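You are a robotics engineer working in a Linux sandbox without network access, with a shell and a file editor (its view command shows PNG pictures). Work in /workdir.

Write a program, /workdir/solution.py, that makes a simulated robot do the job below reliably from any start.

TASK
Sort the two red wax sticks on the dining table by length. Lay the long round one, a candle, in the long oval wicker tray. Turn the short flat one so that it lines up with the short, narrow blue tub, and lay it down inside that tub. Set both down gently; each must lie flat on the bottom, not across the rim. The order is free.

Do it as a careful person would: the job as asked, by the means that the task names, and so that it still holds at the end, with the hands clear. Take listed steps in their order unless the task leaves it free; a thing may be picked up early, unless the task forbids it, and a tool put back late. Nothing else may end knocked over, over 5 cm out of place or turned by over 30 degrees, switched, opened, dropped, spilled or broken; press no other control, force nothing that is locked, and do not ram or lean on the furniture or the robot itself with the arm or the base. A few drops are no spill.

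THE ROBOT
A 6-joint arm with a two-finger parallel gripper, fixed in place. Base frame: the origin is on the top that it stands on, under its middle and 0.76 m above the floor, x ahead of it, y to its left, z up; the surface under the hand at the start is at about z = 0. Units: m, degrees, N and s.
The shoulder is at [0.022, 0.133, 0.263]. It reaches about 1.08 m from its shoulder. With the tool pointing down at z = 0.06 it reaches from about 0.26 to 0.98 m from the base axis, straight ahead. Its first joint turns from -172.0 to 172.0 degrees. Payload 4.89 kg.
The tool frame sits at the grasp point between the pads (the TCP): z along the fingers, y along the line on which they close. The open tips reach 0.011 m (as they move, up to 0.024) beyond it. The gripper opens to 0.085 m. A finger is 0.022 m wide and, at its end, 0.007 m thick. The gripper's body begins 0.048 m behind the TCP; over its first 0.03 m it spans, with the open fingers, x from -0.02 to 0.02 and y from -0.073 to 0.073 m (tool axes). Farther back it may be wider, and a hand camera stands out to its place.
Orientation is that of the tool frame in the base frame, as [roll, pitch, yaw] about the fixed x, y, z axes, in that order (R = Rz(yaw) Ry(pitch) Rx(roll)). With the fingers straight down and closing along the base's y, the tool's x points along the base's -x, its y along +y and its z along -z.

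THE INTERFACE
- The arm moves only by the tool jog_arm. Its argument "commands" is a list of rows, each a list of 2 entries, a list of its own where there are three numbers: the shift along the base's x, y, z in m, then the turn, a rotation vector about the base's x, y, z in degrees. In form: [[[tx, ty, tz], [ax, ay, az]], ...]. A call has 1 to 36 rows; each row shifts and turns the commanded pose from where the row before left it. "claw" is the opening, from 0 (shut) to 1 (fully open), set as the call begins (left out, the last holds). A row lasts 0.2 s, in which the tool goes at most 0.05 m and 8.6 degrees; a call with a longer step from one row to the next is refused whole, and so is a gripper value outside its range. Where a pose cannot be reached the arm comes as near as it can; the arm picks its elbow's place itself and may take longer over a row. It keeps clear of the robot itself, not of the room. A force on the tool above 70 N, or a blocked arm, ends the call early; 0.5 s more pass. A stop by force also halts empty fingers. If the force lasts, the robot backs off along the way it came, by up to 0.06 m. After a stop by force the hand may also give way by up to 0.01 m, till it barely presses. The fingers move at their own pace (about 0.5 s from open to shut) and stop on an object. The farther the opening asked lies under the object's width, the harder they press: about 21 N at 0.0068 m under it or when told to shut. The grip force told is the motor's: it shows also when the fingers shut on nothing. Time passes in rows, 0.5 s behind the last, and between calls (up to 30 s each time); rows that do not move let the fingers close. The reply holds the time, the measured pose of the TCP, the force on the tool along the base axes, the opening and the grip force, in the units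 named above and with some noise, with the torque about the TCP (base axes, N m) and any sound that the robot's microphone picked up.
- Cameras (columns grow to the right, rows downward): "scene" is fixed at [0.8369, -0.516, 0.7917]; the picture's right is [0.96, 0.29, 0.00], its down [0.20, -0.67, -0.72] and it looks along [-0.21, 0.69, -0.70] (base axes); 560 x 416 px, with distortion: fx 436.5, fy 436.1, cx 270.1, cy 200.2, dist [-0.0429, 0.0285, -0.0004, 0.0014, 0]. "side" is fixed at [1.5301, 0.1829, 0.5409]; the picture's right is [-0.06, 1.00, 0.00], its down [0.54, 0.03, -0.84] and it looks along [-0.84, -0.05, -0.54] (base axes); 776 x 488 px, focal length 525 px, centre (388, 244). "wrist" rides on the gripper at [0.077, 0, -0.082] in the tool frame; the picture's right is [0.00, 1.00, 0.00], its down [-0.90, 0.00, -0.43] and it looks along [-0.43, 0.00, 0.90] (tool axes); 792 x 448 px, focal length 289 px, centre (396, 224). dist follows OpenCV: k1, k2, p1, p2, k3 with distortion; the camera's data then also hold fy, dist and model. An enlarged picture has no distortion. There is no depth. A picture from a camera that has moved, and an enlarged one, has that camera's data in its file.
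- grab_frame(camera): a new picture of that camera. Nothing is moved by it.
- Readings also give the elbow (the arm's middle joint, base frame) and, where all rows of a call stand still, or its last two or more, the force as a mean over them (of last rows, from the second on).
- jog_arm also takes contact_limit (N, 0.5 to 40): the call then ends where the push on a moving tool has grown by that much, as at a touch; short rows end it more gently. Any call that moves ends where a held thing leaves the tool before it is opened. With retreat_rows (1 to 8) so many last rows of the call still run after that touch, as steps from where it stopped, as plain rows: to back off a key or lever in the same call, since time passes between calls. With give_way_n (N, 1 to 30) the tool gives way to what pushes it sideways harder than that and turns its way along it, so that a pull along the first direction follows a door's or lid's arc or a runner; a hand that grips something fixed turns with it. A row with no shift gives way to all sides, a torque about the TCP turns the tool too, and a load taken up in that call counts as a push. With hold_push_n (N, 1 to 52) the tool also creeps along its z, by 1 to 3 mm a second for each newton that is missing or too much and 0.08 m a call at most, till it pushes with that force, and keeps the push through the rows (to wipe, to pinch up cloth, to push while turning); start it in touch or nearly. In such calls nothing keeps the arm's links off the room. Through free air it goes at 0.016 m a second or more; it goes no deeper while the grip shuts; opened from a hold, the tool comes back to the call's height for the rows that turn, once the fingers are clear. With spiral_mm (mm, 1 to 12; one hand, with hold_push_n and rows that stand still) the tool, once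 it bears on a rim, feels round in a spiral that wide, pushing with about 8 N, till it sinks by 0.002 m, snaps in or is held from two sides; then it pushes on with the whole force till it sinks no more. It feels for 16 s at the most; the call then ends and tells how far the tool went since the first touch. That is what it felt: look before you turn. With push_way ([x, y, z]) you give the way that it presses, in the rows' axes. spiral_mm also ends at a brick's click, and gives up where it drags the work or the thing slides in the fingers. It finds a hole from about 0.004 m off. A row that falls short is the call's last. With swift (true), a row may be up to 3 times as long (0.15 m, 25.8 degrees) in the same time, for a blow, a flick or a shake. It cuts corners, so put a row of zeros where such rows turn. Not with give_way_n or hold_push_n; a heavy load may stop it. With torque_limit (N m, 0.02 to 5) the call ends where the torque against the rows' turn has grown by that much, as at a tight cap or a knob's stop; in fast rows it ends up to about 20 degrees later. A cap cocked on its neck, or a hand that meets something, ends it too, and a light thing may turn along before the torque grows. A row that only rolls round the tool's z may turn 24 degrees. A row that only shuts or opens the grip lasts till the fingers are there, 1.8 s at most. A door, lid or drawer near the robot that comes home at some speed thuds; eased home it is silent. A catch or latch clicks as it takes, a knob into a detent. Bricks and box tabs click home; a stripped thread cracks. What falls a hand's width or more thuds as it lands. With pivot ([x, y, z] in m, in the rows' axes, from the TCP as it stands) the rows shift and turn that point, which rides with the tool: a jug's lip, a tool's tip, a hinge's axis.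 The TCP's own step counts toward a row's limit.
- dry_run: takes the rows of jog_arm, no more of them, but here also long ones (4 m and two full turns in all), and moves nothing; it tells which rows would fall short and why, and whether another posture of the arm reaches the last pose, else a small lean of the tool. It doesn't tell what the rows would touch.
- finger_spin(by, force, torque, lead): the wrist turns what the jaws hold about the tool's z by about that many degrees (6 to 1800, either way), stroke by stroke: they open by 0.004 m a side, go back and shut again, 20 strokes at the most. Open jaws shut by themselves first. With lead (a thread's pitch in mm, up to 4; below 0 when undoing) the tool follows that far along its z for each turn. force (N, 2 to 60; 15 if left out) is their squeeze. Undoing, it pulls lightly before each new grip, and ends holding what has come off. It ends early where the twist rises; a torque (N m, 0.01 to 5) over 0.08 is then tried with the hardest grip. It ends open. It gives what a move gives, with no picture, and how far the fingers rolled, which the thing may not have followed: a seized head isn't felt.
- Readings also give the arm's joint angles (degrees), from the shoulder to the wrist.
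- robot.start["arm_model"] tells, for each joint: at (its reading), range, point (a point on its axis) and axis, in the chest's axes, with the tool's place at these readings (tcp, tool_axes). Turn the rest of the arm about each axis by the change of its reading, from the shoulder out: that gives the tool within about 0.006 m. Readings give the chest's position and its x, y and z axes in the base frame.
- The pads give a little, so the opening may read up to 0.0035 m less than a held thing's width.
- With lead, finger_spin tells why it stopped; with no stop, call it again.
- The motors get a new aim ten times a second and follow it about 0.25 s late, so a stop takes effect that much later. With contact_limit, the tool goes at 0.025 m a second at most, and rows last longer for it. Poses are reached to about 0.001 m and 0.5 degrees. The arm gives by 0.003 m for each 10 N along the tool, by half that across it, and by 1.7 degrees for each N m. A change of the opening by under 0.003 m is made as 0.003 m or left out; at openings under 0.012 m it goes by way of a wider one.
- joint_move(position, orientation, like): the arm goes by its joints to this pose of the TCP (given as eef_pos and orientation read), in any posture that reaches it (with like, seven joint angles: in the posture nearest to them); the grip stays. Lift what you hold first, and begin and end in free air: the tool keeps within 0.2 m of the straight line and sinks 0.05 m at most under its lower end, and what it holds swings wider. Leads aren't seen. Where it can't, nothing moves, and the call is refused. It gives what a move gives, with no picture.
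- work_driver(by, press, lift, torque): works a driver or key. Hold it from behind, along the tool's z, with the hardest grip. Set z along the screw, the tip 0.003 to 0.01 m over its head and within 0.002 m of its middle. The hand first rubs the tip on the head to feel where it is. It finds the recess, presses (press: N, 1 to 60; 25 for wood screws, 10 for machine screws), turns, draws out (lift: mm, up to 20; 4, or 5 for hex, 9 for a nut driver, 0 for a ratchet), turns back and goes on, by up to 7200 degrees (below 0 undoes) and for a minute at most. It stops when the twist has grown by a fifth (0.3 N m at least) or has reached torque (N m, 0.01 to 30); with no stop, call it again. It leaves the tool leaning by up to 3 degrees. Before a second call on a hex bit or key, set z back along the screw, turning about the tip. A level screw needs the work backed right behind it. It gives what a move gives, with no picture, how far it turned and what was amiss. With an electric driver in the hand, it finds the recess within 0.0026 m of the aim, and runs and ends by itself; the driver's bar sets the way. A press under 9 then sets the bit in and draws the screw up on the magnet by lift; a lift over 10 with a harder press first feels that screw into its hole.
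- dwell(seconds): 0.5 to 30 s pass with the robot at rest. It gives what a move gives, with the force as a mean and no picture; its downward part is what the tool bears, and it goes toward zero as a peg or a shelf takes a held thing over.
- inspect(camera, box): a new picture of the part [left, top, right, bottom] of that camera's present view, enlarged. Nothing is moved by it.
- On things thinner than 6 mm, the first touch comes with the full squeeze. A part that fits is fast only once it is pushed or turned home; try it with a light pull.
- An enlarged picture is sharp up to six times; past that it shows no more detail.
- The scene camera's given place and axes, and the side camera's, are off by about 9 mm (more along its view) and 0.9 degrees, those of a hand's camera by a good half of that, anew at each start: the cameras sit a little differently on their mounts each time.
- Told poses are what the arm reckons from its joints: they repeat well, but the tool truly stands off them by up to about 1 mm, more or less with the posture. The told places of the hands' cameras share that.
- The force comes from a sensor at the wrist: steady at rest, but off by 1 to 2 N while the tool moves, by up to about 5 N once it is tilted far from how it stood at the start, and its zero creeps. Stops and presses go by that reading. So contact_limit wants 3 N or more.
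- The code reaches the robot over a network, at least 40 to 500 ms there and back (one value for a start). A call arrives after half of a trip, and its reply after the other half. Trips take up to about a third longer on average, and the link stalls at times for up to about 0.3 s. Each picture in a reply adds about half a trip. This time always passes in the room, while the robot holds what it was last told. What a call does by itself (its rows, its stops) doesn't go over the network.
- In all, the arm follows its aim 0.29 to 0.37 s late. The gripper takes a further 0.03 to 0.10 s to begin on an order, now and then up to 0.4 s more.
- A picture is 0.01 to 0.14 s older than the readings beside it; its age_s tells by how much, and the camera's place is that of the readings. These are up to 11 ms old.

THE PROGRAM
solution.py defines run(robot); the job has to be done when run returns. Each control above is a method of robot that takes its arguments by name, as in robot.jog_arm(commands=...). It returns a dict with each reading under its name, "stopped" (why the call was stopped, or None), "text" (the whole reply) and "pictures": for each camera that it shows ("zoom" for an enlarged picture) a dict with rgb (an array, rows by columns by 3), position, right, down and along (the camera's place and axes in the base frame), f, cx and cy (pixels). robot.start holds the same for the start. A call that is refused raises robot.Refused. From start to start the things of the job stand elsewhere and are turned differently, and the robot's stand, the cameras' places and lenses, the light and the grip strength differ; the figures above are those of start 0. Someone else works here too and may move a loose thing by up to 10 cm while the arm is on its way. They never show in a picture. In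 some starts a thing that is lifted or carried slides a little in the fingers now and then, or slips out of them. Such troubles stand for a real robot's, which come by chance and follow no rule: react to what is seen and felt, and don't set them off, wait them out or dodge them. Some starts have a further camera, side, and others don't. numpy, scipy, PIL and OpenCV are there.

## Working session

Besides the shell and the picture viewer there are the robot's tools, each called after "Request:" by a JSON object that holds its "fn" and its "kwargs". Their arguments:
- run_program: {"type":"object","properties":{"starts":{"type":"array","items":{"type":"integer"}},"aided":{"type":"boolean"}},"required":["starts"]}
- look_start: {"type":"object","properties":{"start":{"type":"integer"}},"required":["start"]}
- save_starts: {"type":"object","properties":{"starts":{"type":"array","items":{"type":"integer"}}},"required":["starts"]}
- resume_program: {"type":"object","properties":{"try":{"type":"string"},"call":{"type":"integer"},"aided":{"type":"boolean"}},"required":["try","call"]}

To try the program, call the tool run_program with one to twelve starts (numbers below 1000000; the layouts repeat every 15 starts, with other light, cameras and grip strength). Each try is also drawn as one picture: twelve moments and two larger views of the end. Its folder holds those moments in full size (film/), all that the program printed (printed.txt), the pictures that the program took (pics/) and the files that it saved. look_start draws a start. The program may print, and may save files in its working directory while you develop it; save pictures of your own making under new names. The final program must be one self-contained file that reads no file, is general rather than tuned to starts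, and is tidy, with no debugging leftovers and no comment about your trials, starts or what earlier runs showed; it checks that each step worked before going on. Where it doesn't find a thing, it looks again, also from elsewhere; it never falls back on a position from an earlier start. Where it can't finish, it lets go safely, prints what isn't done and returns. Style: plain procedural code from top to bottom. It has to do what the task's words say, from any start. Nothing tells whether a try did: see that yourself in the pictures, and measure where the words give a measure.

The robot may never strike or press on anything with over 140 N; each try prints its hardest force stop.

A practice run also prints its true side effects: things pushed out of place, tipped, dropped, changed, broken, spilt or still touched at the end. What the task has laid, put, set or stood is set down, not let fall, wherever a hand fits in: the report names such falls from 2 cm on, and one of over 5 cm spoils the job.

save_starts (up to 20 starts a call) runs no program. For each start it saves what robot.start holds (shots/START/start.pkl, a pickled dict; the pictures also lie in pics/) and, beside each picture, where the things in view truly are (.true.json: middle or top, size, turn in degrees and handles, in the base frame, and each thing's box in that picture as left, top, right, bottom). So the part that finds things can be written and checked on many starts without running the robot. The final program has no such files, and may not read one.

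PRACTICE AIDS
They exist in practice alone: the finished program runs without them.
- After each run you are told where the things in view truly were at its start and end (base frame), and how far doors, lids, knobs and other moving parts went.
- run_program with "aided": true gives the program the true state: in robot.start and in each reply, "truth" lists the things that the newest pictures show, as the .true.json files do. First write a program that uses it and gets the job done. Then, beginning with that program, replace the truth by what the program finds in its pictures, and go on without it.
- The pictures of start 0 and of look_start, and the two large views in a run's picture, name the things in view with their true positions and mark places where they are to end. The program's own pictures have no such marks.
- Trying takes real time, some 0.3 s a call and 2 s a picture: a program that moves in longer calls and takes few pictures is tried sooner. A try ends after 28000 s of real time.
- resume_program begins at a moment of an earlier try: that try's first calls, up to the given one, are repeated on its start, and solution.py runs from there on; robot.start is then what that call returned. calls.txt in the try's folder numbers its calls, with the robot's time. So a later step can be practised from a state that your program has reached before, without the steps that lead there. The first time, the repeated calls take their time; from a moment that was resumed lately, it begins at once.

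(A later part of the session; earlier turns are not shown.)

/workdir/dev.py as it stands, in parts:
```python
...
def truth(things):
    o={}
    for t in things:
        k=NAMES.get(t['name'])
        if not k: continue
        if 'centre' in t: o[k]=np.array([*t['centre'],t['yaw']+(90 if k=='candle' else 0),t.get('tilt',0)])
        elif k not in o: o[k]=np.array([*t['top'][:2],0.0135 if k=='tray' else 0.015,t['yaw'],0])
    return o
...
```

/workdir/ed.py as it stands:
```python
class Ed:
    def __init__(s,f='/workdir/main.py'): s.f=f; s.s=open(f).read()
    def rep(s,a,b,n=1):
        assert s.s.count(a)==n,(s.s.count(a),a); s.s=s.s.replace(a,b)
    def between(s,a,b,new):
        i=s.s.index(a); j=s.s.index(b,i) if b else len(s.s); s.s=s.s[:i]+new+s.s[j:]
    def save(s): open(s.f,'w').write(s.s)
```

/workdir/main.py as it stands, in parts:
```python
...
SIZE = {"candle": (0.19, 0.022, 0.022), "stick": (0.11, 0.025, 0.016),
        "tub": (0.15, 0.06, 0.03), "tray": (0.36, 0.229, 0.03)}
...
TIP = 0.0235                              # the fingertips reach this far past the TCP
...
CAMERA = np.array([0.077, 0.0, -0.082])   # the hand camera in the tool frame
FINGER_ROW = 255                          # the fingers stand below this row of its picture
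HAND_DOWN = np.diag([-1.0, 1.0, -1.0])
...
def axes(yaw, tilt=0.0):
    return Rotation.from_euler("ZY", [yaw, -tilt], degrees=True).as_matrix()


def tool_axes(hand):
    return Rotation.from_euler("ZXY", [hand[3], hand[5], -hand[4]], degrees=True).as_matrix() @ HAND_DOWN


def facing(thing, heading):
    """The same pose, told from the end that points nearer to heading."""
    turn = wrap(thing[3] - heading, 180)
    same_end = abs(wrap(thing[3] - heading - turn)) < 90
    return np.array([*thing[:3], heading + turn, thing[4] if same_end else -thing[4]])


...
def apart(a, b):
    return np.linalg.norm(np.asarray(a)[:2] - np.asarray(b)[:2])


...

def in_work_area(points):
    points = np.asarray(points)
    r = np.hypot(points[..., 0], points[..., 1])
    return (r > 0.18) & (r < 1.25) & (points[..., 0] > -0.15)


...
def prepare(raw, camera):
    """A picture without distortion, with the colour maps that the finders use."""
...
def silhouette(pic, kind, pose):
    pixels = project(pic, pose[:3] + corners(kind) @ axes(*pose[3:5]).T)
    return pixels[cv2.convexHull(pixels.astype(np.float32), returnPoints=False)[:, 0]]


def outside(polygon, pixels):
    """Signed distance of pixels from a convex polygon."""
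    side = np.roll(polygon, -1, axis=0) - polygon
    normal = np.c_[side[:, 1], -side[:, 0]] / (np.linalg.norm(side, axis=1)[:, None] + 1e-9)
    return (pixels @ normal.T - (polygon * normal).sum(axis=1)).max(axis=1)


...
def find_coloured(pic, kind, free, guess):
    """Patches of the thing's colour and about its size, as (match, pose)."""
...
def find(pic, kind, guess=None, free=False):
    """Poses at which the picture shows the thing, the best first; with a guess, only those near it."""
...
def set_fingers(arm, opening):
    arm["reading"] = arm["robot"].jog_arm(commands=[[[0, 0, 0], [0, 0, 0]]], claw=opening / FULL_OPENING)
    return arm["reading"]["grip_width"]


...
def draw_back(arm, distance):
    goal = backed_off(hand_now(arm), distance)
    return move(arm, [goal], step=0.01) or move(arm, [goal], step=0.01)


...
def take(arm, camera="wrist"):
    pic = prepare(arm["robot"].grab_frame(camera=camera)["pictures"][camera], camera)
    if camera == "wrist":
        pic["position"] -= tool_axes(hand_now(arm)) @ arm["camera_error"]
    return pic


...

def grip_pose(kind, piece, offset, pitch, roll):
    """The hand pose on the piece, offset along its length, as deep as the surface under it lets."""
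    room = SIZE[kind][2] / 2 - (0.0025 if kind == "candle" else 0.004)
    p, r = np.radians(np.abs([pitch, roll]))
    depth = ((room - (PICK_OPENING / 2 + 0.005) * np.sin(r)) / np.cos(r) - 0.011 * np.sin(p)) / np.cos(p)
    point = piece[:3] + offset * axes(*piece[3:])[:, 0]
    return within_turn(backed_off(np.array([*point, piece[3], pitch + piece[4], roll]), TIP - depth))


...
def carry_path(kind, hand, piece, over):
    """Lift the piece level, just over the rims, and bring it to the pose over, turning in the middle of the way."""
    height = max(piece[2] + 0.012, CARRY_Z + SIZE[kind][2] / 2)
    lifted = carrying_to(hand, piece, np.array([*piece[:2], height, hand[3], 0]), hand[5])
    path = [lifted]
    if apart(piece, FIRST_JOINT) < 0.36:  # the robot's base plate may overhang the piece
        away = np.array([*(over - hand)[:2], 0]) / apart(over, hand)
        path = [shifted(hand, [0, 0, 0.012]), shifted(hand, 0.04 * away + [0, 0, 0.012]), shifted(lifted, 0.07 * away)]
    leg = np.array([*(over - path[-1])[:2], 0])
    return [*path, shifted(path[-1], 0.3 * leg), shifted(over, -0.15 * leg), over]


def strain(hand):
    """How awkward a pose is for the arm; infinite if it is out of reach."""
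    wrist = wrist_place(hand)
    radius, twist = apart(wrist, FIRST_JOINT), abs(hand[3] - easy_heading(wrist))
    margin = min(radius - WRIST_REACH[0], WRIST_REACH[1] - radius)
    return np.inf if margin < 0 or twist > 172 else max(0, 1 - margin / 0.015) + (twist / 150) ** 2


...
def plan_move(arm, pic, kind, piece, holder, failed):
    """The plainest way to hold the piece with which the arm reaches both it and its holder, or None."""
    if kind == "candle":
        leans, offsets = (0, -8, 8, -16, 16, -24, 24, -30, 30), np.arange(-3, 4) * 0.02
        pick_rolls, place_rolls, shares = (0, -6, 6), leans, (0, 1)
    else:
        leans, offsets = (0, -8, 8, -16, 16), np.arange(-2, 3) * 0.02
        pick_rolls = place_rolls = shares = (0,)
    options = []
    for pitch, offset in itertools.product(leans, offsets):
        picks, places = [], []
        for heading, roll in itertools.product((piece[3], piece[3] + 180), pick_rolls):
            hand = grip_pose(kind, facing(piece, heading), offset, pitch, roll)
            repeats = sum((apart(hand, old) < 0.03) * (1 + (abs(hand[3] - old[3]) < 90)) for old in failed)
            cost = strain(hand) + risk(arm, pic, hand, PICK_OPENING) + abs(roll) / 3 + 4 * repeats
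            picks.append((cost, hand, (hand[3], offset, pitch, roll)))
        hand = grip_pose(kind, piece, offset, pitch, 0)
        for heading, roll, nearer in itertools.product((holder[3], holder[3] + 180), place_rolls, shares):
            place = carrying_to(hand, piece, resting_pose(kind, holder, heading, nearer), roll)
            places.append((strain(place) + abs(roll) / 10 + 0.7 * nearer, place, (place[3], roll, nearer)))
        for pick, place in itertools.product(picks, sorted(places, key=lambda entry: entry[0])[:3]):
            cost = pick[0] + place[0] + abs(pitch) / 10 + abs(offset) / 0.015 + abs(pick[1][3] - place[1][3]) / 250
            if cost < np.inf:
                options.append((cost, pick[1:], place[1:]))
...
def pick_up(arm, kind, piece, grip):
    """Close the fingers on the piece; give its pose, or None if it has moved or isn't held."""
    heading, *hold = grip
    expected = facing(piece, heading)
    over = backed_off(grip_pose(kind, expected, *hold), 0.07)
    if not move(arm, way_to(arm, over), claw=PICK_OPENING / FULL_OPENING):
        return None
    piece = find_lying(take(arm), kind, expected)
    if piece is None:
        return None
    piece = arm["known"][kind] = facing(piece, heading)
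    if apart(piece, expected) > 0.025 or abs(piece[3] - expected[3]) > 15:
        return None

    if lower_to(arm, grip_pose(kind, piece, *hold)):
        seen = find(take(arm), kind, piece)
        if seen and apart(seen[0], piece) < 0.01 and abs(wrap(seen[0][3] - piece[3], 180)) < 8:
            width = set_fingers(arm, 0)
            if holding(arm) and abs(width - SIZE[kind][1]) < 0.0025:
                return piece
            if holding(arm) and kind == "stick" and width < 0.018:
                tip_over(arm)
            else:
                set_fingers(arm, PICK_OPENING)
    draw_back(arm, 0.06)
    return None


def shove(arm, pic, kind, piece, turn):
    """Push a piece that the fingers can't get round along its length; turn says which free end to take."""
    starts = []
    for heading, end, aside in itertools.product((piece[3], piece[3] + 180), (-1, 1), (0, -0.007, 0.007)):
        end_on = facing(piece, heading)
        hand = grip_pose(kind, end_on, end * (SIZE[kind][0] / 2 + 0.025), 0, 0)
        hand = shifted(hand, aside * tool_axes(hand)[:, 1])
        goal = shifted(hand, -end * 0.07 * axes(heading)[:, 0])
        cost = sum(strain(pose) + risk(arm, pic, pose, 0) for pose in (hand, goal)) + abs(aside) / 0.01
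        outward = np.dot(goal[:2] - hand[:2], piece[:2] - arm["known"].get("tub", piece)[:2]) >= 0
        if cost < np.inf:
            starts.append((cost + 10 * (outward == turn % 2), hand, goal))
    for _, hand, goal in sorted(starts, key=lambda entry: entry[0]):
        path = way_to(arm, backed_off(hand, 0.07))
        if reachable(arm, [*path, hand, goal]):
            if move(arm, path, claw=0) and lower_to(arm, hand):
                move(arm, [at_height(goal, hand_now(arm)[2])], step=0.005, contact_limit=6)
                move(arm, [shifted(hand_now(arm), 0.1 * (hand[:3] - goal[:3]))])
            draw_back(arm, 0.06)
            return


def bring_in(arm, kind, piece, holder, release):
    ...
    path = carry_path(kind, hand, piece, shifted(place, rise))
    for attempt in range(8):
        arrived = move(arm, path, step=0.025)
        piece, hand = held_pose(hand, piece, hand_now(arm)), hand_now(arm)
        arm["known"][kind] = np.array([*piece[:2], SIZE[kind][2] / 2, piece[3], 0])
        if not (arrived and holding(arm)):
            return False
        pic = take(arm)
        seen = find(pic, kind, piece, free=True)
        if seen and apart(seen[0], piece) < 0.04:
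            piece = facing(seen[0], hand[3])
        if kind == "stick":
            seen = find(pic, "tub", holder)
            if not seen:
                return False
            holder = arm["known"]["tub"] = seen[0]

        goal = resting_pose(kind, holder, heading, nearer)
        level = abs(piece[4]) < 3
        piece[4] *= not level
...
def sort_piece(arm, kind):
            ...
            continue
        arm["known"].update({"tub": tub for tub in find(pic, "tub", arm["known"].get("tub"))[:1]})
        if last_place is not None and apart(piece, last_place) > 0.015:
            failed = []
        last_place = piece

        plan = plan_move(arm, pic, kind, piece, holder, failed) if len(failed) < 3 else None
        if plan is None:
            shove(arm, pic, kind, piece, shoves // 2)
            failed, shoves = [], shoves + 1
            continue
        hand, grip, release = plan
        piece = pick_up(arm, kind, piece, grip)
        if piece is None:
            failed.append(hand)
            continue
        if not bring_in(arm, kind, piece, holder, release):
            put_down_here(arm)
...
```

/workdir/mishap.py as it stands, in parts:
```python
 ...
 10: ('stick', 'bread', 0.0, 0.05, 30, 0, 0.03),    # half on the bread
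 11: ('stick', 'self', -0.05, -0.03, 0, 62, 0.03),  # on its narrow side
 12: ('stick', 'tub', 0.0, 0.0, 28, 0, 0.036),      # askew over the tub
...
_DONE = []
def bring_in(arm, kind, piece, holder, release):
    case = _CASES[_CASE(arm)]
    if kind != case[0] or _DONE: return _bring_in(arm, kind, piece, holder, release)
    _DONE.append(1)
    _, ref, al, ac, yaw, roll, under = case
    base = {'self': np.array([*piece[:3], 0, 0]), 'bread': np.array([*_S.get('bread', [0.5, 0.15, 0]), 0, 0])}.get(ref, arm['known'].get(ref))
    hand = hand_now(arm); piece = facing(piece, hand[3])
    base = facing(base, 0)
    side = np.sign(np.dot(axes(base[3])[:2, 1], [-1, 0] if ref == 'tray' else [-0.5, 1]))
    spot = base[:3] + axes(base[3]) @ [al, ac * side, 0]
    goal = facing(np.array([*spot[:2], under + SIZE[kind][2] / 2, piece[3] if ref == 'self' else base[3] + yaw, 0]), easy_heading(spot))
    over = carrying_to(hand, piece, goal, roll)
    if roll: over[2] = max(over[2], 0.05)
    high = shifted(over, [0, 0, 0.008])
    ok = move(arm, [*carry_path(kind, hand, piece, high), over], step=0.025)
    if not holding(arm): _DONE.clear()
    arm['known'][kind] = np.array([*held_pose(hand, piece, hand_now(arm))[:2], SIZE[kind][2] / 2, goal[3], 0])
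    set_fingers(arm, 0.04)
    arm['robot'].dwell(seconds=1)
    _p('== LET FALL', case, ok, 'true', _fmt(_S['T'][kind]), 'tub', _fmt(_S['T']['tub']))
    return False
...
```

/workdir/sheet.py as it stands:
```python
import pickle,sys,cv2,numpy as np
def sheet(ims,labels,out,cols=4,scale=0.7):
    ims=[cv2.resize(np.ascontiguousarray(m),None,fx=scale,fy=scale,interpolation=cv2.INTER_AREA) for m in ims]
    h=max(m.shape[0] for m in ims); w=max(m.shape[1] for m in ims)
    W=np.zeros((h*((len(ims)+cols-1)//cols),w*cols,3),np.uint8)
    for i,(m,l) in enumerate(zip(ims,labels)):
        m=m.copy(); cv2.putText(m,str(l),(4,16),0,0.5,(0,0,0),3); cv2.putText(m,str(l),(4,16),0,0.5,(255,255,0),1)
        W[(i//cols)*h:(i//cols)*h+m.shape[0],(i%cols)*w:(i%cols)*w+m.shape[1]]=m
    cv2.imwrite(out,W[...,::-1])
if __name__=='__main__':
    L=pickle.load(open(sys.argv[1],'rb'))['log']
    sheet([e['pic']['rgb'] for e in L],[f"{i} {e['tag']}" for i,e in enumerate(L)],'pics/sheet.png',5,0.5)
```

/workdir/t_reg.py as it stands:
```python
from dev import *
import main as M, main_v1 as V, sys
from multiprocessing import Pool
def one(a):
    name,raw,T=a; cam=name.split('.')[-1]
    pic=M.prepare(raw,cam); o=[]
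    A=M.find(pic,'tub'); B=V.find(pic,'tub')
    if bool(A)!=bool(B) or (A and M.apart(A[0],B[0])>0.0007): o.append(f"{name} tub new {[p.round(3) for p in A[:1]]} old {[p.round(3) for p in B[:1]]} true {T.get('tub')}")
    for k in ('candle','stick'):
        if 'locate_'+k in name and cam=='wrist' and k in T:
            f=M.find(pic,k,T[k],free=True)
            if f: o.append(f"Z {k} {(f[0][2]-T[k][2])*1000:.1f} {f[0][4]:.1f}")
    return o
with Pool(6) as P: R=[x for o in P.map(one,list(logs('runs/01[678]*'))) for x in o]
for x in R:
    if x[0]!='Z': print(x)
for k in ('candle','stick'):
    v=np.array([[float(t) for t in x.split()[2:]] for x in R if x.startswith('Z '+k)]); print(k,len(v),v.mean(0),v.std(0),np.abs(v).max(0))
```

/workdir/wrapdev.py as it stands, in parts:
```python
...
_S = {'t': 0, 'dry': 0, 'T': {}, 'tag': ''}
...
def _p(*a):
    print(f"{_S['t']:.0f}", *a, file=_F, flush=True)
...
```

```bash
cd /workdir && cat > t_dbg.py <<'EOF'
from dev import *
from sheet import sheet
import main as M, sys
np.set_printoptions(precision=3,suppress=True)
ims=[];labs=[]
L=pickle.load(open(sys.argv[1]+'/log.pkl','rb'))['log']; kind=sys.argv[2]; t0,t1=float(sys.argv[3]),float(sys.argv[4])
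for i,e in enumerate(L):
    if t0<=e['t']<=t1 and e['tag'].startswith(('pick_up','bring')):
        T=truth(e['truth']); pic=M.prepare(e['pic'],'wrist')
        g=None if kind not in T else T[kind]*[1,1,1,1,0]
        F=M.find_coloured(pic,kind,True,g)
        print(i,e['t'],e['tag'],'true',T.get(kind),[(round(m,2),p) for m,p in F])
        im=e['pic']['rgb'].copy()
        for m,p in F: cv2.polylines(im,[np.clip(M.silhouette(pic,kind,p),-5e3,5e3).astype(np.int32)],True,(0,255,0),1)
        ims.append(im);labs.append(f"{i} {e['t']} {e['tag']}")
sheet(ims[:12],labs[:12],'pics/sheet.png',3,0.5)
EOF
python3 t_dbg.py runs/021_start14014 candle 60 145
```

```text
16 62.9 pick_up_candle.wrist true [  0.406  -0.136   0.011  61.    101.   ] [(np.float64(0.98), array([ 0.409, -0.134,  0.014, 60.076,  0.422])), (np.float64(0.98), array([ 0.409, -0.134,  0.014, 60.076,  0.422]))]
17 66.8 pick_up_candle.wrist true [  0.431  -0.084   0.011  60.    108.   ] [(np.float64(0.97), array([ 0.41 , -0.124,  0.015, 60.096,  0.083]))]
22 90.3 pick_up_candle.wrist true [  0.69   -0.059   0.035 161.    147.   ] [(np.float64(0.98), array([  0.689,  -0.059,   0.039, 153.539,  12.442])), (np.float64(0.98), array([  0.689,  -0.059,   0.039, 153.539,  12.442]))]
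23 94.1 pick_up_candle.wrist true [  0.69   -0.059   0.035 161.    147.   ] [(np.float64(0.99), array([  0.69 ,  -0.059,   0.039, 153.604,  12.043])), (np.float64(0.99), array([  0.69 ,  -0.059,   0.039, 153.604,  12.043]))]
28 111.0 pick_up_candle.wrist true [  0.859  -0.03    0.033 -11.     19.   ] []
33 122.0 pick_up_candle.wrist true [  0.859  -0.03    0.033 -11.     19.   ] [(np.float64(0.95), array([  0.854,  -0.029,   0.039, 165.318, -11.978])), (np.float64(0.95), array([  0.854,  -0.028,   0.039, -14.682,  11.972]))]
34 125.7 pick_up_candle.wrist true [  0.859  -0.03    0.033 -11.     19.   ] []
39 137.9 pick_up_candle.wrist true [  0.859  -0.03    0.033 -11.     19.   ] [(np.float64(0.91), array([  0.878,  -0.035,   0.019, 165.459,  -8.471])), (np.float64(0.98), array([  0.861,  -0.03 ,   0.035, -14.543,  11.364]))]
40 141.8 pick_up_candle.wrist true [  0.859  -0.03    0.033 -11.     19.   ] [(np.float64(0.99), array([  0.859,  -0.03 ,   0.038, 165.395, -12.541])), (np.float64(0.99), array([  0.859,  -0.03 ,   0.038, -14.605,  12.554]))]
```

View /workdir/pics/sheet.png

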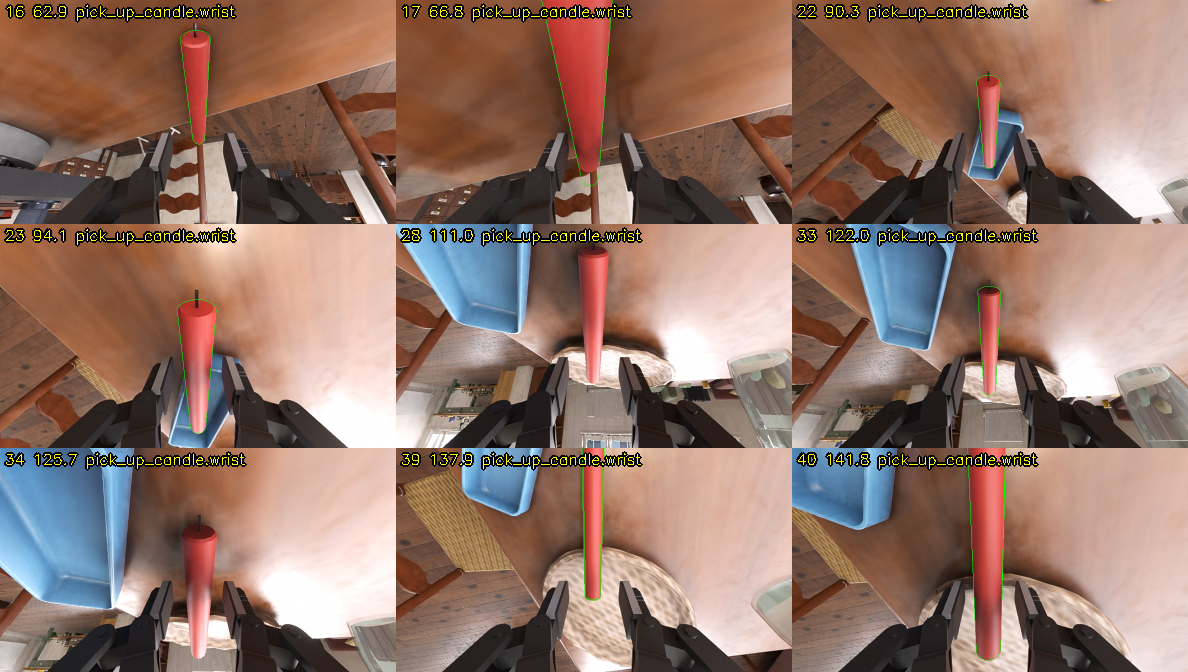

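```bash
cd /workdir && python3 - <<'EOF'
import pickle,glob,numpy as np
seen={}
for d in sorted(glob.glob('runs/01[6-9]*')+glob.glob('runs/02*')):
    s=int(d.split('start')[1])%15
    if s in seen: continue
    C=T=None
    for e in pickle.load(open(d+'/log.pkl','rb'))['log']:
        for t in e['truth']:
            if t['name']=='water carafe': C=t
            if t['name']=='wicker tray' and 'centre' in t: T=t
    if C and T: seen[s]=1; print(s,C['centre'],C['size'],T['centre'],T['yaw'],round(np.hypot(*(np.array(C['centre'])-T['centre'])[:2]),3))
EOF
sed -n '/^def find_coloured/,/^def find_tray/p' main.py
```

```text
2 [1.103, 0.27, 0.095] [0.156, 0.105, 0.19] [0.9, 0.05, 0.014] -90.0 0.299
3 [1.103, 0.27, 0.095] [0.156, 0.105, 0.19] [1.053, 0.033, 0.014] -171.0 0.242
0 [1.053, 0.32, 0.095] [0.156, 0.105, 0.19] [0.995, 0.051, 0.014] -153.0 0.275
1 [1.053, 0.27, 0.095] [0.156, 0.105, 0.19] [0.92, -0.002, 0.014] -84.0 0.303
4 [1.103, 0.27, 0.095] [0.156, 0.105, 0.19] [1.055, -0.018, 0.014] -157.0 0.292
5 [0.935, -0.554, 0.095] [0.156, 0.105, 0.19] [0.694, -0.629, 0.014] -57.0 0.252
6 [1.103, 0.32, 0.095] [0.156, 0.105, 0.19] [1.055, 0.046, 0.014] 81.0 0.278
8 [1.103, 0.27, 0.095] [0.156, 0.105, 0.19] [1.038, 0.068, 0.014] -4.0 0.212
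7 [1.053, 0.27, 0.095] [0.156, 0.105, 0.19] [0.972, -0.05, 0.014] 178.0 0.33
9 [1.103, 0.27, 0.095] [0.156, 0.105, 0.19] [0.9, 0.05, 0.014] -90.0 0.299
10 [1.053, 0.27, 0.095] [0.156, 0.105, 0.19] [0.897, -0.043, 0.014] -81.0 0.35
11 [1.053, 0.27, 0.095] [0.156, 0.105, 0.19] [0.969, -0.05, 0.014] 85.0 0.331
12 [1.053, 0.32, 0.095] [0.156, 0.105, 0.19] [0.885, 0.042, 0.014] 88.0 0.325
13 [1.053, 0.27, 0.095] [0.156, 0.105, 0.19] [0.942, 0.003, 0.014] 16.0 0.289
14 [1.103, 0.27, 0.095] [0.156, 0.105, 0.19] [0.998, -0.091, 0.014] -176.0 0.376
def find_coloured(pic, kind, free, guess):
    """Patches of the thing's colour and about its size, as (match, pose)."""
    level = SIZE[kind][2] / 2 if guess is None else guess[2]
    mask = pic["blue" if kind == "tub" else "red"]
    covered = grown(pic["red"], 7) & (kind == "tub")  # wax may lie across the tub
    clear = pic["clear"] & ~covered
    found = []
    for contour in cv2.findContours((mask | covered).astype(np.uint8), cv2.RETR_EXTERNAL, cv2.CHAIN_APPROX_NONE)[0]:
        edge = contour[mask[contour[..., 1], contour[..., 0]]]
        if cv2.contourArea(contour) < 25 or len(edge) <= 20:
            continue
        middle, (length, width), yaw = cv2.minAreaRect(on_plane(pic, edge, level)[:, :2].astype(np.float32))
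        if length < width:
            length, width, yaw = width, length, yaw + 90
        edge = edge[clear[edge[:, 1], edge[:, 0]]].astype(float)
        if not (0.4 < length / SIZE[kind][0] < 1.9 and 0.4 < width / SIZE[kind][1] < 3.5
                and in_work_area(middle) and len(edge) > 20):
            continue
        starts = [np.array([*middle, level, yaw, 0])]
        if guess is not None and apart(guess, middle) < 0.06:
            starts.append(guess)
        for start in starts:
            pose = fit_outline(pic, kind, edge[::1 + len(edge) // 300], start, free)
            polygon = np.clip(silhouette(pic, kind, pose), -1e4, 1e4)
            patch, model = np.zeros((2, *mask.shape), np.uint8)
            cv2.drawContours(patch, [contour], 0, 1, -1)
            cv2.fillConvexPoly(model, np.round(polygon * 16).astype(np.int32), 1, shift=4)
            both, either = (patch & model & mask)[clear].sum(), (patch | model)[clear].sum()
            if both > 0.2 * cv2.contourArea(polygon.astype(np.float32)):
                found.append((both / either, pose))
    return found


def find_tray(pic):
```

```bash
cd /workdir && python3 - <<'EOF'
from ed import Ed
e=Ed()
e.between('''        if not (0.4 < length / SIZE[kind][0] < 1.9''','''        for start in starts:''','''        if len(edge) <= 20:
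            continue
        starts = []
        if 0.4 < length / SIZE[kind][0] < 1.9 and 0.4 < width / SIZE[kind][1] < 3.5 and in_work_area(middle):
            starts.append(np.array([*middle, level, yaw, 0]))
        if guess is not None and np.median(outside(silhouette(pic, kind, guess), edge)) < 20:
            starts.append(guess)
''')
e.rep('''        seen = find(pic, kind, piece, free=True)
        if seen and apart(seen[0], piece) < 0.04:
            piece = facing(seen[0], hand[3])
''','''        seen = [pose for pose in find(pic, kind, piece, free=True) if between_fingers(hand, pose)]
        if seen:
            piece = facing(seen[0], hand[3])
''')
e.rep('''def in_work_area(points):''','''def between_fingers(hand, piece):
    pads = hand[:3] + (TIP - 0.008) * tool_axes(hand)[:, 2]
    return np.linalg.norm(((pads - piece[:3]) @ axes(*piece[3:]))[1:]) < 0.015


def in_work_area(points):''')
e.rep('''    path = [lifted]
''','''    path = [lifted] * 3  # the arm follows late, and must be up before it passes a rim
''')
e.rep('''    return np.inf if margin < 0 or twist > 172 else max(0, 1 - margin / 0.015) + (twist / 150) ** 2
''','''    if margin < 0 or twist > 172 or hand[2] + np.min(HAND_CORNERS @ tool_axes(hand)[2]) < 0.035:
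        return np.inf
    return max(0, 1 - margin / 0.015) + (twist / 150) ** 2
''')
e.rep('''FINGER_ROW =''','''HAND_CORNERS = np.array([[0.098, -0.03, -0.075], [0.098, 0.03, -0.075], [0, -0.07, -0.048], [0, 0.07, -0.048]])
FINGER_ROW =''')
e.rep('''def shove(arm, pic, kind, piece, turn):
    """Push a piece that the fingers can't get round along its length; turn says which free end to take."""''',
'''def shove(arm, pic, kind, piece, from_tub):
    """Push a piece that the fingers can't get round along its length; tell whether the arm reaches an end of it."""''')
e.rep('10 * (outward == turn % 2)','10 * (outward != from_tub)')
e.rep('''            draw_back(arm, 0.06)
            return

''','''            draw_back(arm, 0.06)
            return True
    return False

''')
e.rep('''            shove(arm, pic, kind, piece, shoves // 2)
''','''            if not shove(arm, pic, kind, piece, from_tub=shoves % 4 < 2):
                return "the hand does not get at it"
''')
e.save()
m=Ed('mishap.py'); m.rep("0, 62, 0.03)","0, 74, 0.03)"); m.rep("max(over[2], 0.05)","max(over[2], 0.056)"); m.save()
EOF
python3 t_dbg.py runs/021_start14014 candle 105 130; python3 t_reg.py; cat main.py wrapdev.py mishap.py > solution.py; python3 -c "import solution"
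```

```text
28 111.0 pick_up_candle.wrist true [  0.859  -0.03    0.033 -11.     19.   ] [(np.float64(0.97), array([  0.855,  -0.029,   0.037, -14.712,  12.438]))]
33 122.0 pick_up_candle.wrist true [  0.859  -0.03    0.033 -11.     19.   ] [(np.float64(0.95), array([  0.854,  -0.029,   0.039, 165.318, -11.978])), (np.float64(0.95), array([  0.854,  -0.028,   0.039, -14.682,  11.972]))]
34 125.7 pick_up_candle.wrist true [  0.859  -0.03    0.033 -11.     19.   ] [(np.float64(0.93), array([  0.855,  -0.029,   0.038, -14.869,  12.87 ]))]
candle 32 [-5.915625  1.484375] [ 6.54609184 30.842332  ] [ 22.8 171. ]
stick 16 [-2.2875 -0.4   ] [6.72261807 2.84341344] [11.5  6. ]
```

Request:
{"fn": "run_program", "kwargs": {"starts": [12024,14029,9013], "aided": true}}

```text
start 12024: the program ran to its end; ended at 144 s after 115 calls; force stops 0; side effects: none; picture: runs/022_start12024/film.png
truly, at the start (base frame, m): candle middle [0.323, -0.12, 0.011], turned -96.0 degrees; wicker tray top [0.9, 0.05, 0.008], turned -90.0 degrees; bottle wax stick middle [0.639, 0.277, 0.008], turned 1.0 degrees; laundry tablet tub top [0.694, -0.131, 0.004], turned -22.0 degrees; slice of bread middle [0.55, 0.151, 0.007]; wine glass middle [0.75, 0.43, 0.068], turned 180.0 degrees; slice of bread middle [0.4, 0.151, 0.007]; croissant middle [0.25, 0.15, 0.027], turned -160.0 degrees; soup spoon middle [0.69, 0.621, 0.005], turned 180.0 degrees
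truly, at the end (base frame, m): candle middle [0.898, 0.049, 0.019], turned -180.0 degrees; wicker tray top [0.9, 0.05, 0.008], turned -90.0 degrees; bottle wax stick middle [0.694, -0.132, 0.012], turned -22.0 degrees; laundry tablet tub top [0.694, -0.132, 0.004], turned -22.0 degrees; laundry tablet tub middle [0.694, -0.132, 0.015], turned -22.0 degrees; wicker tray middle [0.9, 0.05, 0.014], turned -90.0 degrees; slice of bread middle [0.55, 0.149, 0.007]
The candle lies in the tray.
The stick lies in the tub.

start 14029: the program ran to its end; ended at 181 s after 168 calls; force stops 0; side effects: none; picture: runs/022_start14029/film.png
truly, at the start (base frame, m): candle middle [0.329, -0.114, 0.011], turned 149.0 degrees; wicker tray top [1.055, -0.018, 0.008], turned -157.0 degrees; bottle wax stick middle [0.585, 0.334, 0.008], turned 106.0 degrees; laundry tablet tub top [0.736, -0.077, 0.004], turned 139.0 degrees; slice of bread middle [0.4, 0.151, 0.007]; slice of bread middle [0.55, 0.151, 0.007]; laundry tablet tub middle [0.736, -0.077, 0.015], turned 139.0 degrees; croissant middle [0.25, 0.15, 0.027], turned -160.0 degrees
truly, at the end (base frame, m): candle middle [1.058, -0.017, 0.019], turned -67.0 degrees; wicker tray top [1.055, -0.018, 0.008], turned -157.0 degrees; bottle wax stick middle [0.736, -0.077, 0.012], turned 139.0 degrees; laundry tablet tub top [0.736, -0.076, 0.004], turned 139.0 degrees; laundry tablet tub middle [0.736, -0.076, 0.015], turned 139.0 degrees; wicker tray middle [1.055, -0.018, 0.014], turned -157.0 degrees; slice of bread middle [0.55, 0.151, 0.007]
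The candle lies in the tray.
The stick lies in the tub.

start 9013: the program ran to its end; ended at 230 s after 188 calls; force stops 0; side effects: none; picture: runs/022_start9013/film.png
truly, at the start (base frame, m): candle middle [0.324, -0.098, 0.011], turned 14.0 degrees; wicker tray top [0.942, 0.003, 0.008], turned 16.0 degrees; bottle wax stick middle [0.495, 0.31, 0.008], turned 92.0 degrees; laundry tablet tub top [0.666, -0.091, 0.004], turned 120.0 degrees; slice of bread middle [0.5, 0.151, 0.007]; slice of bread middle [0.35, 0.151, 0.007]; laundry tablet tub middle [0.666, -0.091, 0.015], turned 120.0 degrees; croissant middle [0.2, 0.15, 0.027], turned -160.0 degrees
truly, at the end (base frame, m): candle middle [0.946, 0.002, 0.019], turned 104.0 degrees; wicker tray top [0.943, 0.003, 0.008], turned 16.0 degrees; bottle wax stick middle [0.648, -0.102, 0.012], turned 126.0 degrees; laundry tablet tub top [0.649, -0.102, 0.004], turned 127.0 degrees; laundry tablet tub middle [0.649, -0.102, 0.015], turned 127.0 degrees; wicker tray middle [0.943, 0.003, 0.014], turned 16.0 degrees; slice of bread middle [0.5, 0.151, 0.007]
The candle lies in the tray.
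The stick lies in the tub.
```

```bash
cd /workdir && for s in 12024 9013; do echo "## $s"; sed -n '/LET FALL/,$p' runs/022_start$s/trace.txt | grep -v -E "calibrate|is_done|locate|== case|claw (38|29|26|40)" | sed 's/ stick z.*//; s/stop stopped in row/stop/; s/the force on the tool chan[a-z]*/F/' | cut -c1-150; done; python3 t_dbg.py runs/022_start9013 stick 100 230 | cut -c1-260 | sed 's/np.float64//g; s/array//g; s/  */ /g'
```

```text
## 12024
91 == LET FALL ('stick', 'self', -0.05, -0.03, 0, 74, 0.03) True true [587 263 8 -3 0] tub [694 -131 15 -22 0]
102 plan_move stick ([587 263 8 178 -0] (-2.31 0 0 0) (-21.5 0 0)) dry 2 true [587 263 8 -3 0]
111     claw 0.0 -> 24.7 31.1 z 0.0277
111 pick_up stick [588 264 8 -2 -0] true [587 264 8 -2 0]
121     stop 15: F [0.6944, -0.1325, 0.0318] [0.1, 0.1, 0.9]
121 bring_in stick True true [694 -132 12 -22 0] tub [694 -131 15 -22 0]
130 let_go_in_tub stick None true [694 -132 12 -22 0] tub [694 -132 15 -22 0]
## 9013
111 == LET FALL ('stick', 'tub', 0.0, 0.05, 60, 0, 0.036) False true [497 310 8 93 0] tub [666 -91 15 120 0]
123 plan_move stick ([498 310 8 92 0] (-87.5 0 0 0) (-60.4 0 0)) dry 2 true [497 310 8 93 0]
136     claw 0.0 -> 24.8 23.0 z 0.0275
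136 pick_up stick [497 310 8 -88 -0] true [497 310 8 93 0]
145 == LET FALL ('stick', 'tub', 0.0, 0.05, 60, 0, 0.036) True true [713 -64 28 176 23] tub [666 -91 15 120 0]
159 plan_move stick ([714 -64 24 175 19] (-4.85 0.02 0 0) (-60.4 0 0)) dry 2 true [713 -64 28 176 23]
167     claw 0.0 -> 0.0 17.3 z 0.0472
168     claw 42.0 -> 41.6 0.1 z 0.0472
170 pick_up stick None true [712 -39 8 159 0]
182 plan_move stick ([713 -40 8 159 -0] (-21.3 0 0 0) (-53.9 0 0)) dry 2 true [712 -39 8 159 0]
191     claw 0.0 -> 25.2 23.3 z 0.0274
191 pick_up stick [714 -40 8 -21 0] true [712 -39 8 159 0]
198     stop 14: F [0.6496, -0.1026, 0.0331] [-0.6, -0.1, 0.2]
198 bring_in stick True true [649 -101 12 127 0] tub [649 -102 15 127 0]
208 let_go_in_tub stick None true [648 -102 12 126 0] tub [649 -102 15 127 0]
27 100.5 pick_up_stick.wrist true [ 0.495 0.31 0.008 92. 0. ] [((0.99), ([ 0.499, 0.305, 0.01 , 91.797, 0.147])), ((0.99), ([ 0.499, 0.305, 0.01 , 91.797, 0.148]))]
28 104.6 pick_up_stick.wrist true [ 0.495 0.31 0.008 92. 0. ] [((0.97), ([ 0.499, 0.307, 0.012, 91.878, 0.459])), ((0.97), ([ 0.499, 0.307, 0.012, 91.878, 0.46 ]))]
33 130.3 pick_up_stick.wrist true [ 0.497 0.31 0.008 93. 0. ] [((0.99), ([ 0.5 , 0.306, 0.009, 92.448, -0.188])), ((0.99), ([ 0.5 , 0.306, 0.009, 92.448, -0.188]))]
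34 134.4 pick_up_stick.wrist true [ 0.497 0.31 0.008 93. 0. ] [((0.98), ([ 0.5 , 0.307, 0.012, 92.573, 0.619])), ((0.98), ([ 0.5 , 0.307, 0.012, 92.573, 0.619]))]
40 161.5 pick_up_stick.wrist true [ 0.713 -0.064 0.028 176. 23. ] [((0.98), ([ 0.72 , -0.061, 0.036, 174.663, 14.014])), ((0.98), ([ 0.72 , -0.061, 0.036, 174.663, 14.015]))]
41 165.3 pick_up_stick.wrist true [ 0.713 -0.064 0.028 176. 23. ] [((0.99), ([ 0.718, -0.061, 0.033, 174.089, 14.228])), ((0.99), ([ 0.718, -0.061, 0.033, 174.089, 14.228]))]
47 184.8 pick_up_stick.wrist true [ 0.712 -0.039 0.008 159. 0. ] [((0.99), ([ 0.718, -0.038, 0.014, 158.63 , -2.492])), ((0.99), ([ 0.718, -0.038, 0.014, 158.63 , -2.492]))]
48 188.9 pick_up_stick.wrist true [ 0.712 -0.039 0.008 159. 0. ] [((0.99), ([ 0.718, -0.038, 0.013, 158.358, -0.815])), ((0.99), ([ 0.718, -0.038, 0.013, 158.358, -0.815]))]
49 194.3 bring_in_stick.wrist true [ 0.649 -0.1 0.048 126. 0. ] [((0.38), ([ 0.921, -0.021, -0.016, 13.878, 3.051])), ((0.98), ([ 0.654, -0.101, 0.052, 126.139, -0.101])), ((0.98), ([ 0.654, -0.
```

View /workdir/pics/sheet.png

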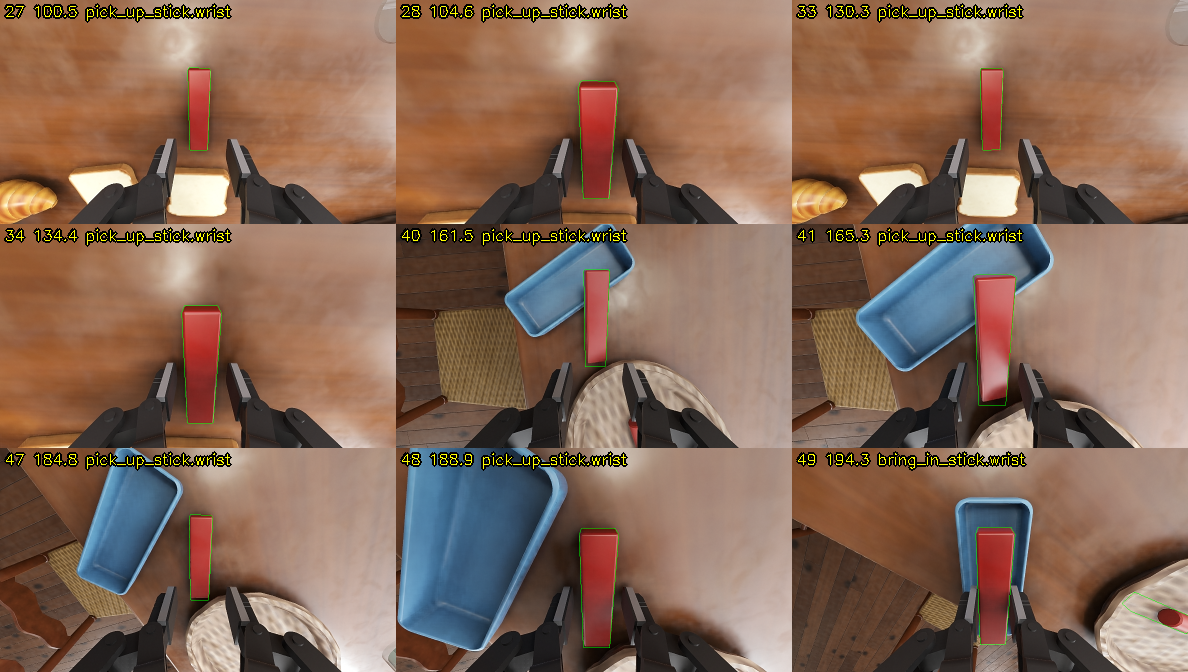

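```bash
cd /workdir && python3 - <<'EOF'
from ed import Ed
e=Ed()
e.rep('''def grip_pose(kind, piece, offset, pitch, roll):
    """The hand pose on the piece, offset along its length, as deep as the surface under it lets."""
    room = SIZE[kind][2] / 2 - (0.0025 if kind == "candle" else 0.004)
''','''def grip_pose(kind, piece, offset, pitch, roll, deeper=0.0):
    """The hand pose on the piece, offset along its length, as deep as a surface under it lets, or deeper."""
    room = SIZE[kind][2] / 2 - (0.0025 if kind == "candle" else 0.004) + deeper
''')
e.rep('''    options = []
    for pitch, offset in''','''    depths = (0.006, 0) if abs(piece[4]) > 10 else (0,)  # there is air under a leaning piece
    options = []
    for pitch, offset in''')
e.rep('''        for heading, roll in itertools.product((piece[3], piece[3] + 180), pick_rolls):
            hand = grip_pose(kind, facing(piece, heading), offset, pitch, roll)
''','''        for heading, roll, deeper in itertools.product((piece[3], piece[3] + 180), pick_rolls, depths):
            hand = grip_pose(kind, facing(piece, heading), offset, pitch, roll, deeper)
''')
e.rep('''abs(roll) / 3 + 4 * repeats
            picks.append((cost, hand, (hand[3], offset, pitch, roll)))''','''abs(roll) / 3 - deeper / 0.004 + 4 * repeats
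            picks.append((cost, hand, (hand[3], offset, pitch, roll, deeper)))''')
e.save()
m=Ed('mishap.py')
m.rep("    _, ref, al, ac, yaw, roll, under = case\n","    _, ref, al, ac, yaw, roll, under = case\n    if roll:\n        _S['n'] = _S.get('n', 0) + 1; roll = (68, 78, 58, 82, 72, 50, 64, 76)[_S['n'] % 8]; al, ac = (np.array([0.6, 0.3]) - piece[:2]) * [1, 1]\n")
m.rep("    _p('== LET FALL'","    if roll and _S['T'][kind][2] < 0.011 and _S['n'] < 10: _DONE.clear()\n    _p('== LET FALL'")
m.rep("    set_fingers(arm, 0.04)\n","    set_fingers(arm, 0.04 if not roll or _S['n'] % 2 else 0.085)\n")
m.save()
EOF
cat main.py wrapdev.py mishap.py > solution.py; python3 -c "import solution"
```

```text
(no output)
```

Request:
{"fn": "run_program", "kwargs": {"starts": [12024,9013], "aided": true}}

```text
start 12024: the program ran to its end; ended at 1210 s after 1100 calls; force stops 0; side effects: bread slice was pushed out of place; picture: runs/023_start12024/film.png
truly, at the start (base frame, m): candle middle [0.323, -0.12, 0.011], turned -96.0 degrees; wicker tray top [0.9, 0.05, 0.008], turned -90.0 degrees; bottle wax stick middle [0.639, 0.277, 0.008], turned 1.0 degrees; laundry tablet tub top [0.694, -0.131, 0.004], turned -22.0 degrees; slice of bread middle [0.55, 0.151, 0.007]; wine glass middle [0.75, 0.43, 0.068], turned 180.0 degrees; slice of bread middle [0.4, 0.151, 0.007]; croissant middle [0.25, 0.15, 0.027], turned -160.0 degrees; soup spoon middle [0.69, 0.621, 0.005], turned 180.0 degrees
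truly, at the end (base frame, m): candle middle [0.894, 0.052, 0.019], turned -179.0 degrees; wicker tray top [0.9, 0.05, 0.008], turned -90.0 degrees; bottle wax stick middle [0.77, 0.296, 0.013], turned 25.0 degrees; laundry tablet tub top [0.694, -0.131, 0.004], turned -22.0 degrees; laundry tablet tub middle [0.694, -0.131, 0.015], turned -22.0 degrees; wicker tray middle [0.9, 0.05, 0.014], turned -90.0 degrees; slice of bread middle [0.525, 0.106, 0.007]
The candle lies in the tray.
Not done: the stick is not in the tub: it could not be laid flat inside.

start 9013: the program ran to its end; ended at 191 s after 147 calls; force stops 0; side effects: none; picture: runs/023_start9013/film.png
truly, at the start (base frame, m): candle middle [0.324, -0.098, 0.011], turned 14.0 degrees; wicker tray top [0.942, 0.003, 0.008], turned 16.0 degrees; bottle wax stick middle [0.495, 0.31, 0.008], turned 92.0 degrees; laundry tablet tub top [0.666, -0.091, 0.004], turned 120.0 degrees; slice of bread middle [0.5, 0.151, 0.007]; slice of bread middle [0.35, 0.151, 0.007]; laundry tablet tub middle [0.666, -0.091, 0.015], turned 120.0 degrees; croissant middle [0.2, 0.15, 0.027], turned -160.0 degrees
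truly, at the end (base frame, m): candle middle [0.928, 0.002, 0.019], turned 105.0 degrees; wicker tray top [0.942, 0.003, 0.008], turned 16.0 degrees; bottle wax stick middle [0.663, -0.093, 0.012], turned -60.0 degrees; laundry tablet tub top [0.663, -0.093, 0.004], turned 120.0 degrees; laundry tablet tub middle [0.663, -0.093, 0.015], turned 120.0 degrees; wicker tray middle [0.942, 0.003, 0.014], turned 16.0 degrees; slice of bread middle [0.5, 0.151, 0.007]
The candle lies in the tray.
The stick lies in the tub.
```

```bash
cd /workdir && sed -n '/LET FALL/,$p' runs/023_start12024/trace.txt | grep -v -E "calibrate|is_done|locate|== case|claw (38|29|26|40|42|85)|plan_move" | sed 's/ stick z.*//; s/stop stopped in row/stop/; s/the force on the tool chan[a-z]*/F/; s/(.stick., .self.[^)]*)//; s/tub \[.*//' | cut -c1-110 | head -60
```

```text
90 == LET FALL  True true [598 319 8 0 0] 
110     claw 0.0 -> 25.1 30.5 z 0.0281
110 pick_up stick [599 320 8 1 -0] true [598 320 8 0 0]
117 == LET FALL  True true [599 301 8 -5 0] 
136     claw 0.0 -> 25.1 30.8 z 0.0268
136 pick_up stick [601 301 8 -4 -0] true [599 301 8 -4 0]
143 == LET FALL  True true [598 297 46 -4 82] 
164     claw 0.0 -> 16.0 30.8 z 0.0274
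165     claw 70.0 -> 70.7 0.1 z 0.0274
168 tip_over stick None true [644 223 13 1 90]
170 pick_up stick None true [644 223 13 1 90]
187 pick_up stick None true [644 223 13 1 90]
203     claw 0.0 -> 16.0 30.8 z 0.0277
205     claw 70.0 -> 70.3 0.1 z 0.0276
208 tip_over stick None true [644 225 13 2 90]
210 pick_up stick None true [644 225 13 2 90]
231 shove stick True true [586 222 13 3 90] 
250     claw 0.0 -> 16.0 30.8 z 0.0273
252     claw 70.0 -> 70.7 0.0 z 0.0273
255 tip_over stick None true [587 223 13 4 90]
257 pick_up stick None true [587 223 13 4 90]
274     claw 0.0 -> 16.0 31.0 z 0.0279
276     claw 70.0 -> 70.3 0.0 z 0.0279
279 tip_over stick None true [587 221 13 5 90]
281 pick_up stick None true [587 221 13 5 90]
298 pick_up stick None true [587 221 13 5 90]
319 shove stick True true [529 215 13 6 90] 
350     claw 0.0 -> 16.0 31.1 z 0.0285
352     claw 70.0 -> 70.3 0.2 z 0.0284
355 tip_over stick None true [529 216 13 8 90]
357 pick_up stick None true [529 216 13 8 90]
374     claw 0.0 -> 16.0 30.8 z 0.0273
376     claw 70.0 -> 69.9 0.1 z 0.0272
379 tip_over stick None true [529 216 13 8 90]
381 pick_up stick None true [529 216 13 8 90]
398 pick_up stick None true [529 216 13 8 90]
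429 shove stick True true [583 225 13 8 90] 
449     claw 0.0 -> 16.0 30.8 z 0.028
450     claw 70.0 -> 70.3 0.1 z 0.028
454 tip_over stick None true [583 226 13 10 90]
456 pick_up stick None true [583 226 13 10 90]
474     claw 0.0 -> 16.0 30.8 z 0.027
475     claw 70.0 -> 70.3 0.0 z 0.027
479 tip_over stick None true [583 227 13 11 90]
481 pick_up stick None true [583 227 13 11 90]
498 pick_up stick None true [583 227 13 11 90]
519 shove stick True true [637 238 13 11 90] 
545     claw 0.0 -> 16.0 31.3 z 0.0276
547     claw 70.0 -> 70.3 0.1 z 0.0275
550 tip_over stick None true [638 235 13 12 90]
552 pick_up stick None true [638 235 13 12 90]
570 pick_up stick None true [638 235 13 12 90]
588     claw 0.0 -> 16.0 31.3 z 0.027
590     claw 70.0 -> 69.9 0.0 z 0.0269
593 tip_over stick None true [637 236 13 13 90]
595 pick_up stick None true [637 236 13 13 90]
617 shove stick True true [690 249 13 14 90] 
634     claw 0.0 -> 16.0 30.4 z 0.028
636     claw 70.0 -> 70.3 0.0 z 0.0278
639 tip_over stick None true [691 250 13 15 90]
```

```bash
cd /workdir && python3 t_dbg.py runs/023_start12024 stick 155 300 | cut -c1-200 | sed 's/np.float64//g; s/array//g; s/  */ /g' | head -12;  sed -n '/LET FALL/,$p' runs/023_start12024/trace.txt | grep plan_move | sed -n 3,10p | cut -c1-130
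```

```text
40 158.7 pick_up_stick.wrist true [ 0.644 0.222 0.013 1. 90. ] [((0.74), ([ 0.635, 0.226, -0.011, 1.515, 12.559])), ((0.74), ([ 0.635, 0.226, -0.011, 1.515, 1
41 162.5 pick_up_stick.wrist true [ 0.644 0.222 0.013 1. 90. ] [((0.84), ([ 0.634, 0.224, 0.006, -1.884, 27.396])), ((0.84), ([ 0.634, 0.224, 0.006, -1.884, 2
46 180.7 pick_up_stick.wrist true [ 0.644 0.223 0.013 1. 90. ] [((0.7), ([ 0.622, 0.227, -0.02 , 1.621, 7.325])), ((0.69), ([ 0.622, 0.227, -0.02 , 1.623, 7
47 184.4 pick_up_stick.wrist true [ 0.644 0.223 0.013 1. 90. ] [((0.79), ([ 0.641, 0.227, 0.002, -1.973, 19.879])), ((0.79), ([ 0.641, 0.227, 0.002, -1.97 , 1
52 198.5 pick_up_stick.wrist true [ 0.644 0.223 0.013 1. 90. ] [((0.77), ([ 0.636, 0.227, 0.004, -1.82 , 31.75 ])), ((0.77), ([ 0.636, 0.227, 0.004, -1.821, 3
53 202.2 pick_up_stick.wrist true [ 0.644 0.223 0.013 1. 90. ] [((0.86), ([ 0.648, 0.229, -0.006, -0.044, 15.371])), ((0.86), ([ 0.648, 0.229, -0.006, -0.044, 1
64 245.3 pick_up_stick.wrist true [ 0.586 0.222 0.013 3. 90. ] [((0.3), ([ 0.848, -0.305, -0.124, 240.134, -45.772])), ((0.74), ([ 0.577, 0.226, -0.011, 2.82
65 249.2 pick_up_stick.wrist true [ 0.586 0.222 0.013 3. 90. ] [((0.83), ([ 0.577, 0.225, 0.005, -1.848, 30.225])), ((0.83), ([ 0.577, 0.225, 0.005, -1.848, 3
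70 269.0 pick_up_stick.wrist true [ 0.587 0.223 0.013 4. 90. ] [((0.74), ([ 0.579, 0.225, 0.005, 1.985, 32.321])), ((0.74), ([ 0.579, 0.225, 0.005, 1.981, 3
71 272.9 pick_up_stick.wrist true [ 0.587 0.223 0.013 4. 90. ] [((0.86), ([ 0.589, 0.231, -0.004, 3.688, 16.485])), ((0.86), ([ 0.589, 0.231, -0.004, 3.698, 1
76 291.9 pick_up_stick.wrist true [ 0.587 0.221 0.013 5. 90. ] [((0.71), ([ 0.565, 0.223, -0.019, 5.771, 7.859])), ((0.71), ([ 0.565, 0.223, -0.019, 5.77 , 
77 295.7 pick_up_stick.wrist true [ 0.587 0.221 0.013 5. 90. ] [((0.79), ([ 0.584, 0.225, 0.001, 2.736, 18.693])), ((0.79), ([ 0.584, 0.225, 0. , 3.061, 1
157 plan_move stick ([643 222 8 2 0] (1.73 0 0 0 0) (-21.7 0 0)) dry 2 true [644 222 13 1 90]
179 plan_move stick ([643 223 8 2 0] (1.77 0.04 0 0 0) (-21.6 0 0)) dry 2 true [644 223 13 1 90]
196 plan_move stick ([643 223 8 2 0] (1.75 -0.04 0 0 0) (-21.6 0 0)) dry 2 true [644 223 13 1 90]
242 plan_move stick ([586 222 8 3 0] (3.29 0 0 0 0) (-21.6 0 0)) dry 2 true [586 222 13 3 90]
266 plan_move stick ([585 223 8 5 0] (4.75 -0.04 0 0 0) (-21.6 0 0)) dry 2 true [587 223 13 4 90]
290 plan_move stick ([587 220 8 6 0] (6.21 0.04 0 0 0) (-21.7 0 0)) dry 2 true [587 221 13 5 90]
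343 plan_move stick ([529 214 8 7 0] (6.77 0 0 0 0) (-21.6 0 0)) dry 2 true [529 215 13 6 90]
366 plan_move stick ([529 215 8 8 0] (8.06 -0.04 0 0 0) (-21.6 0 0)) dry 2 true [529 216 13 8 90]
```

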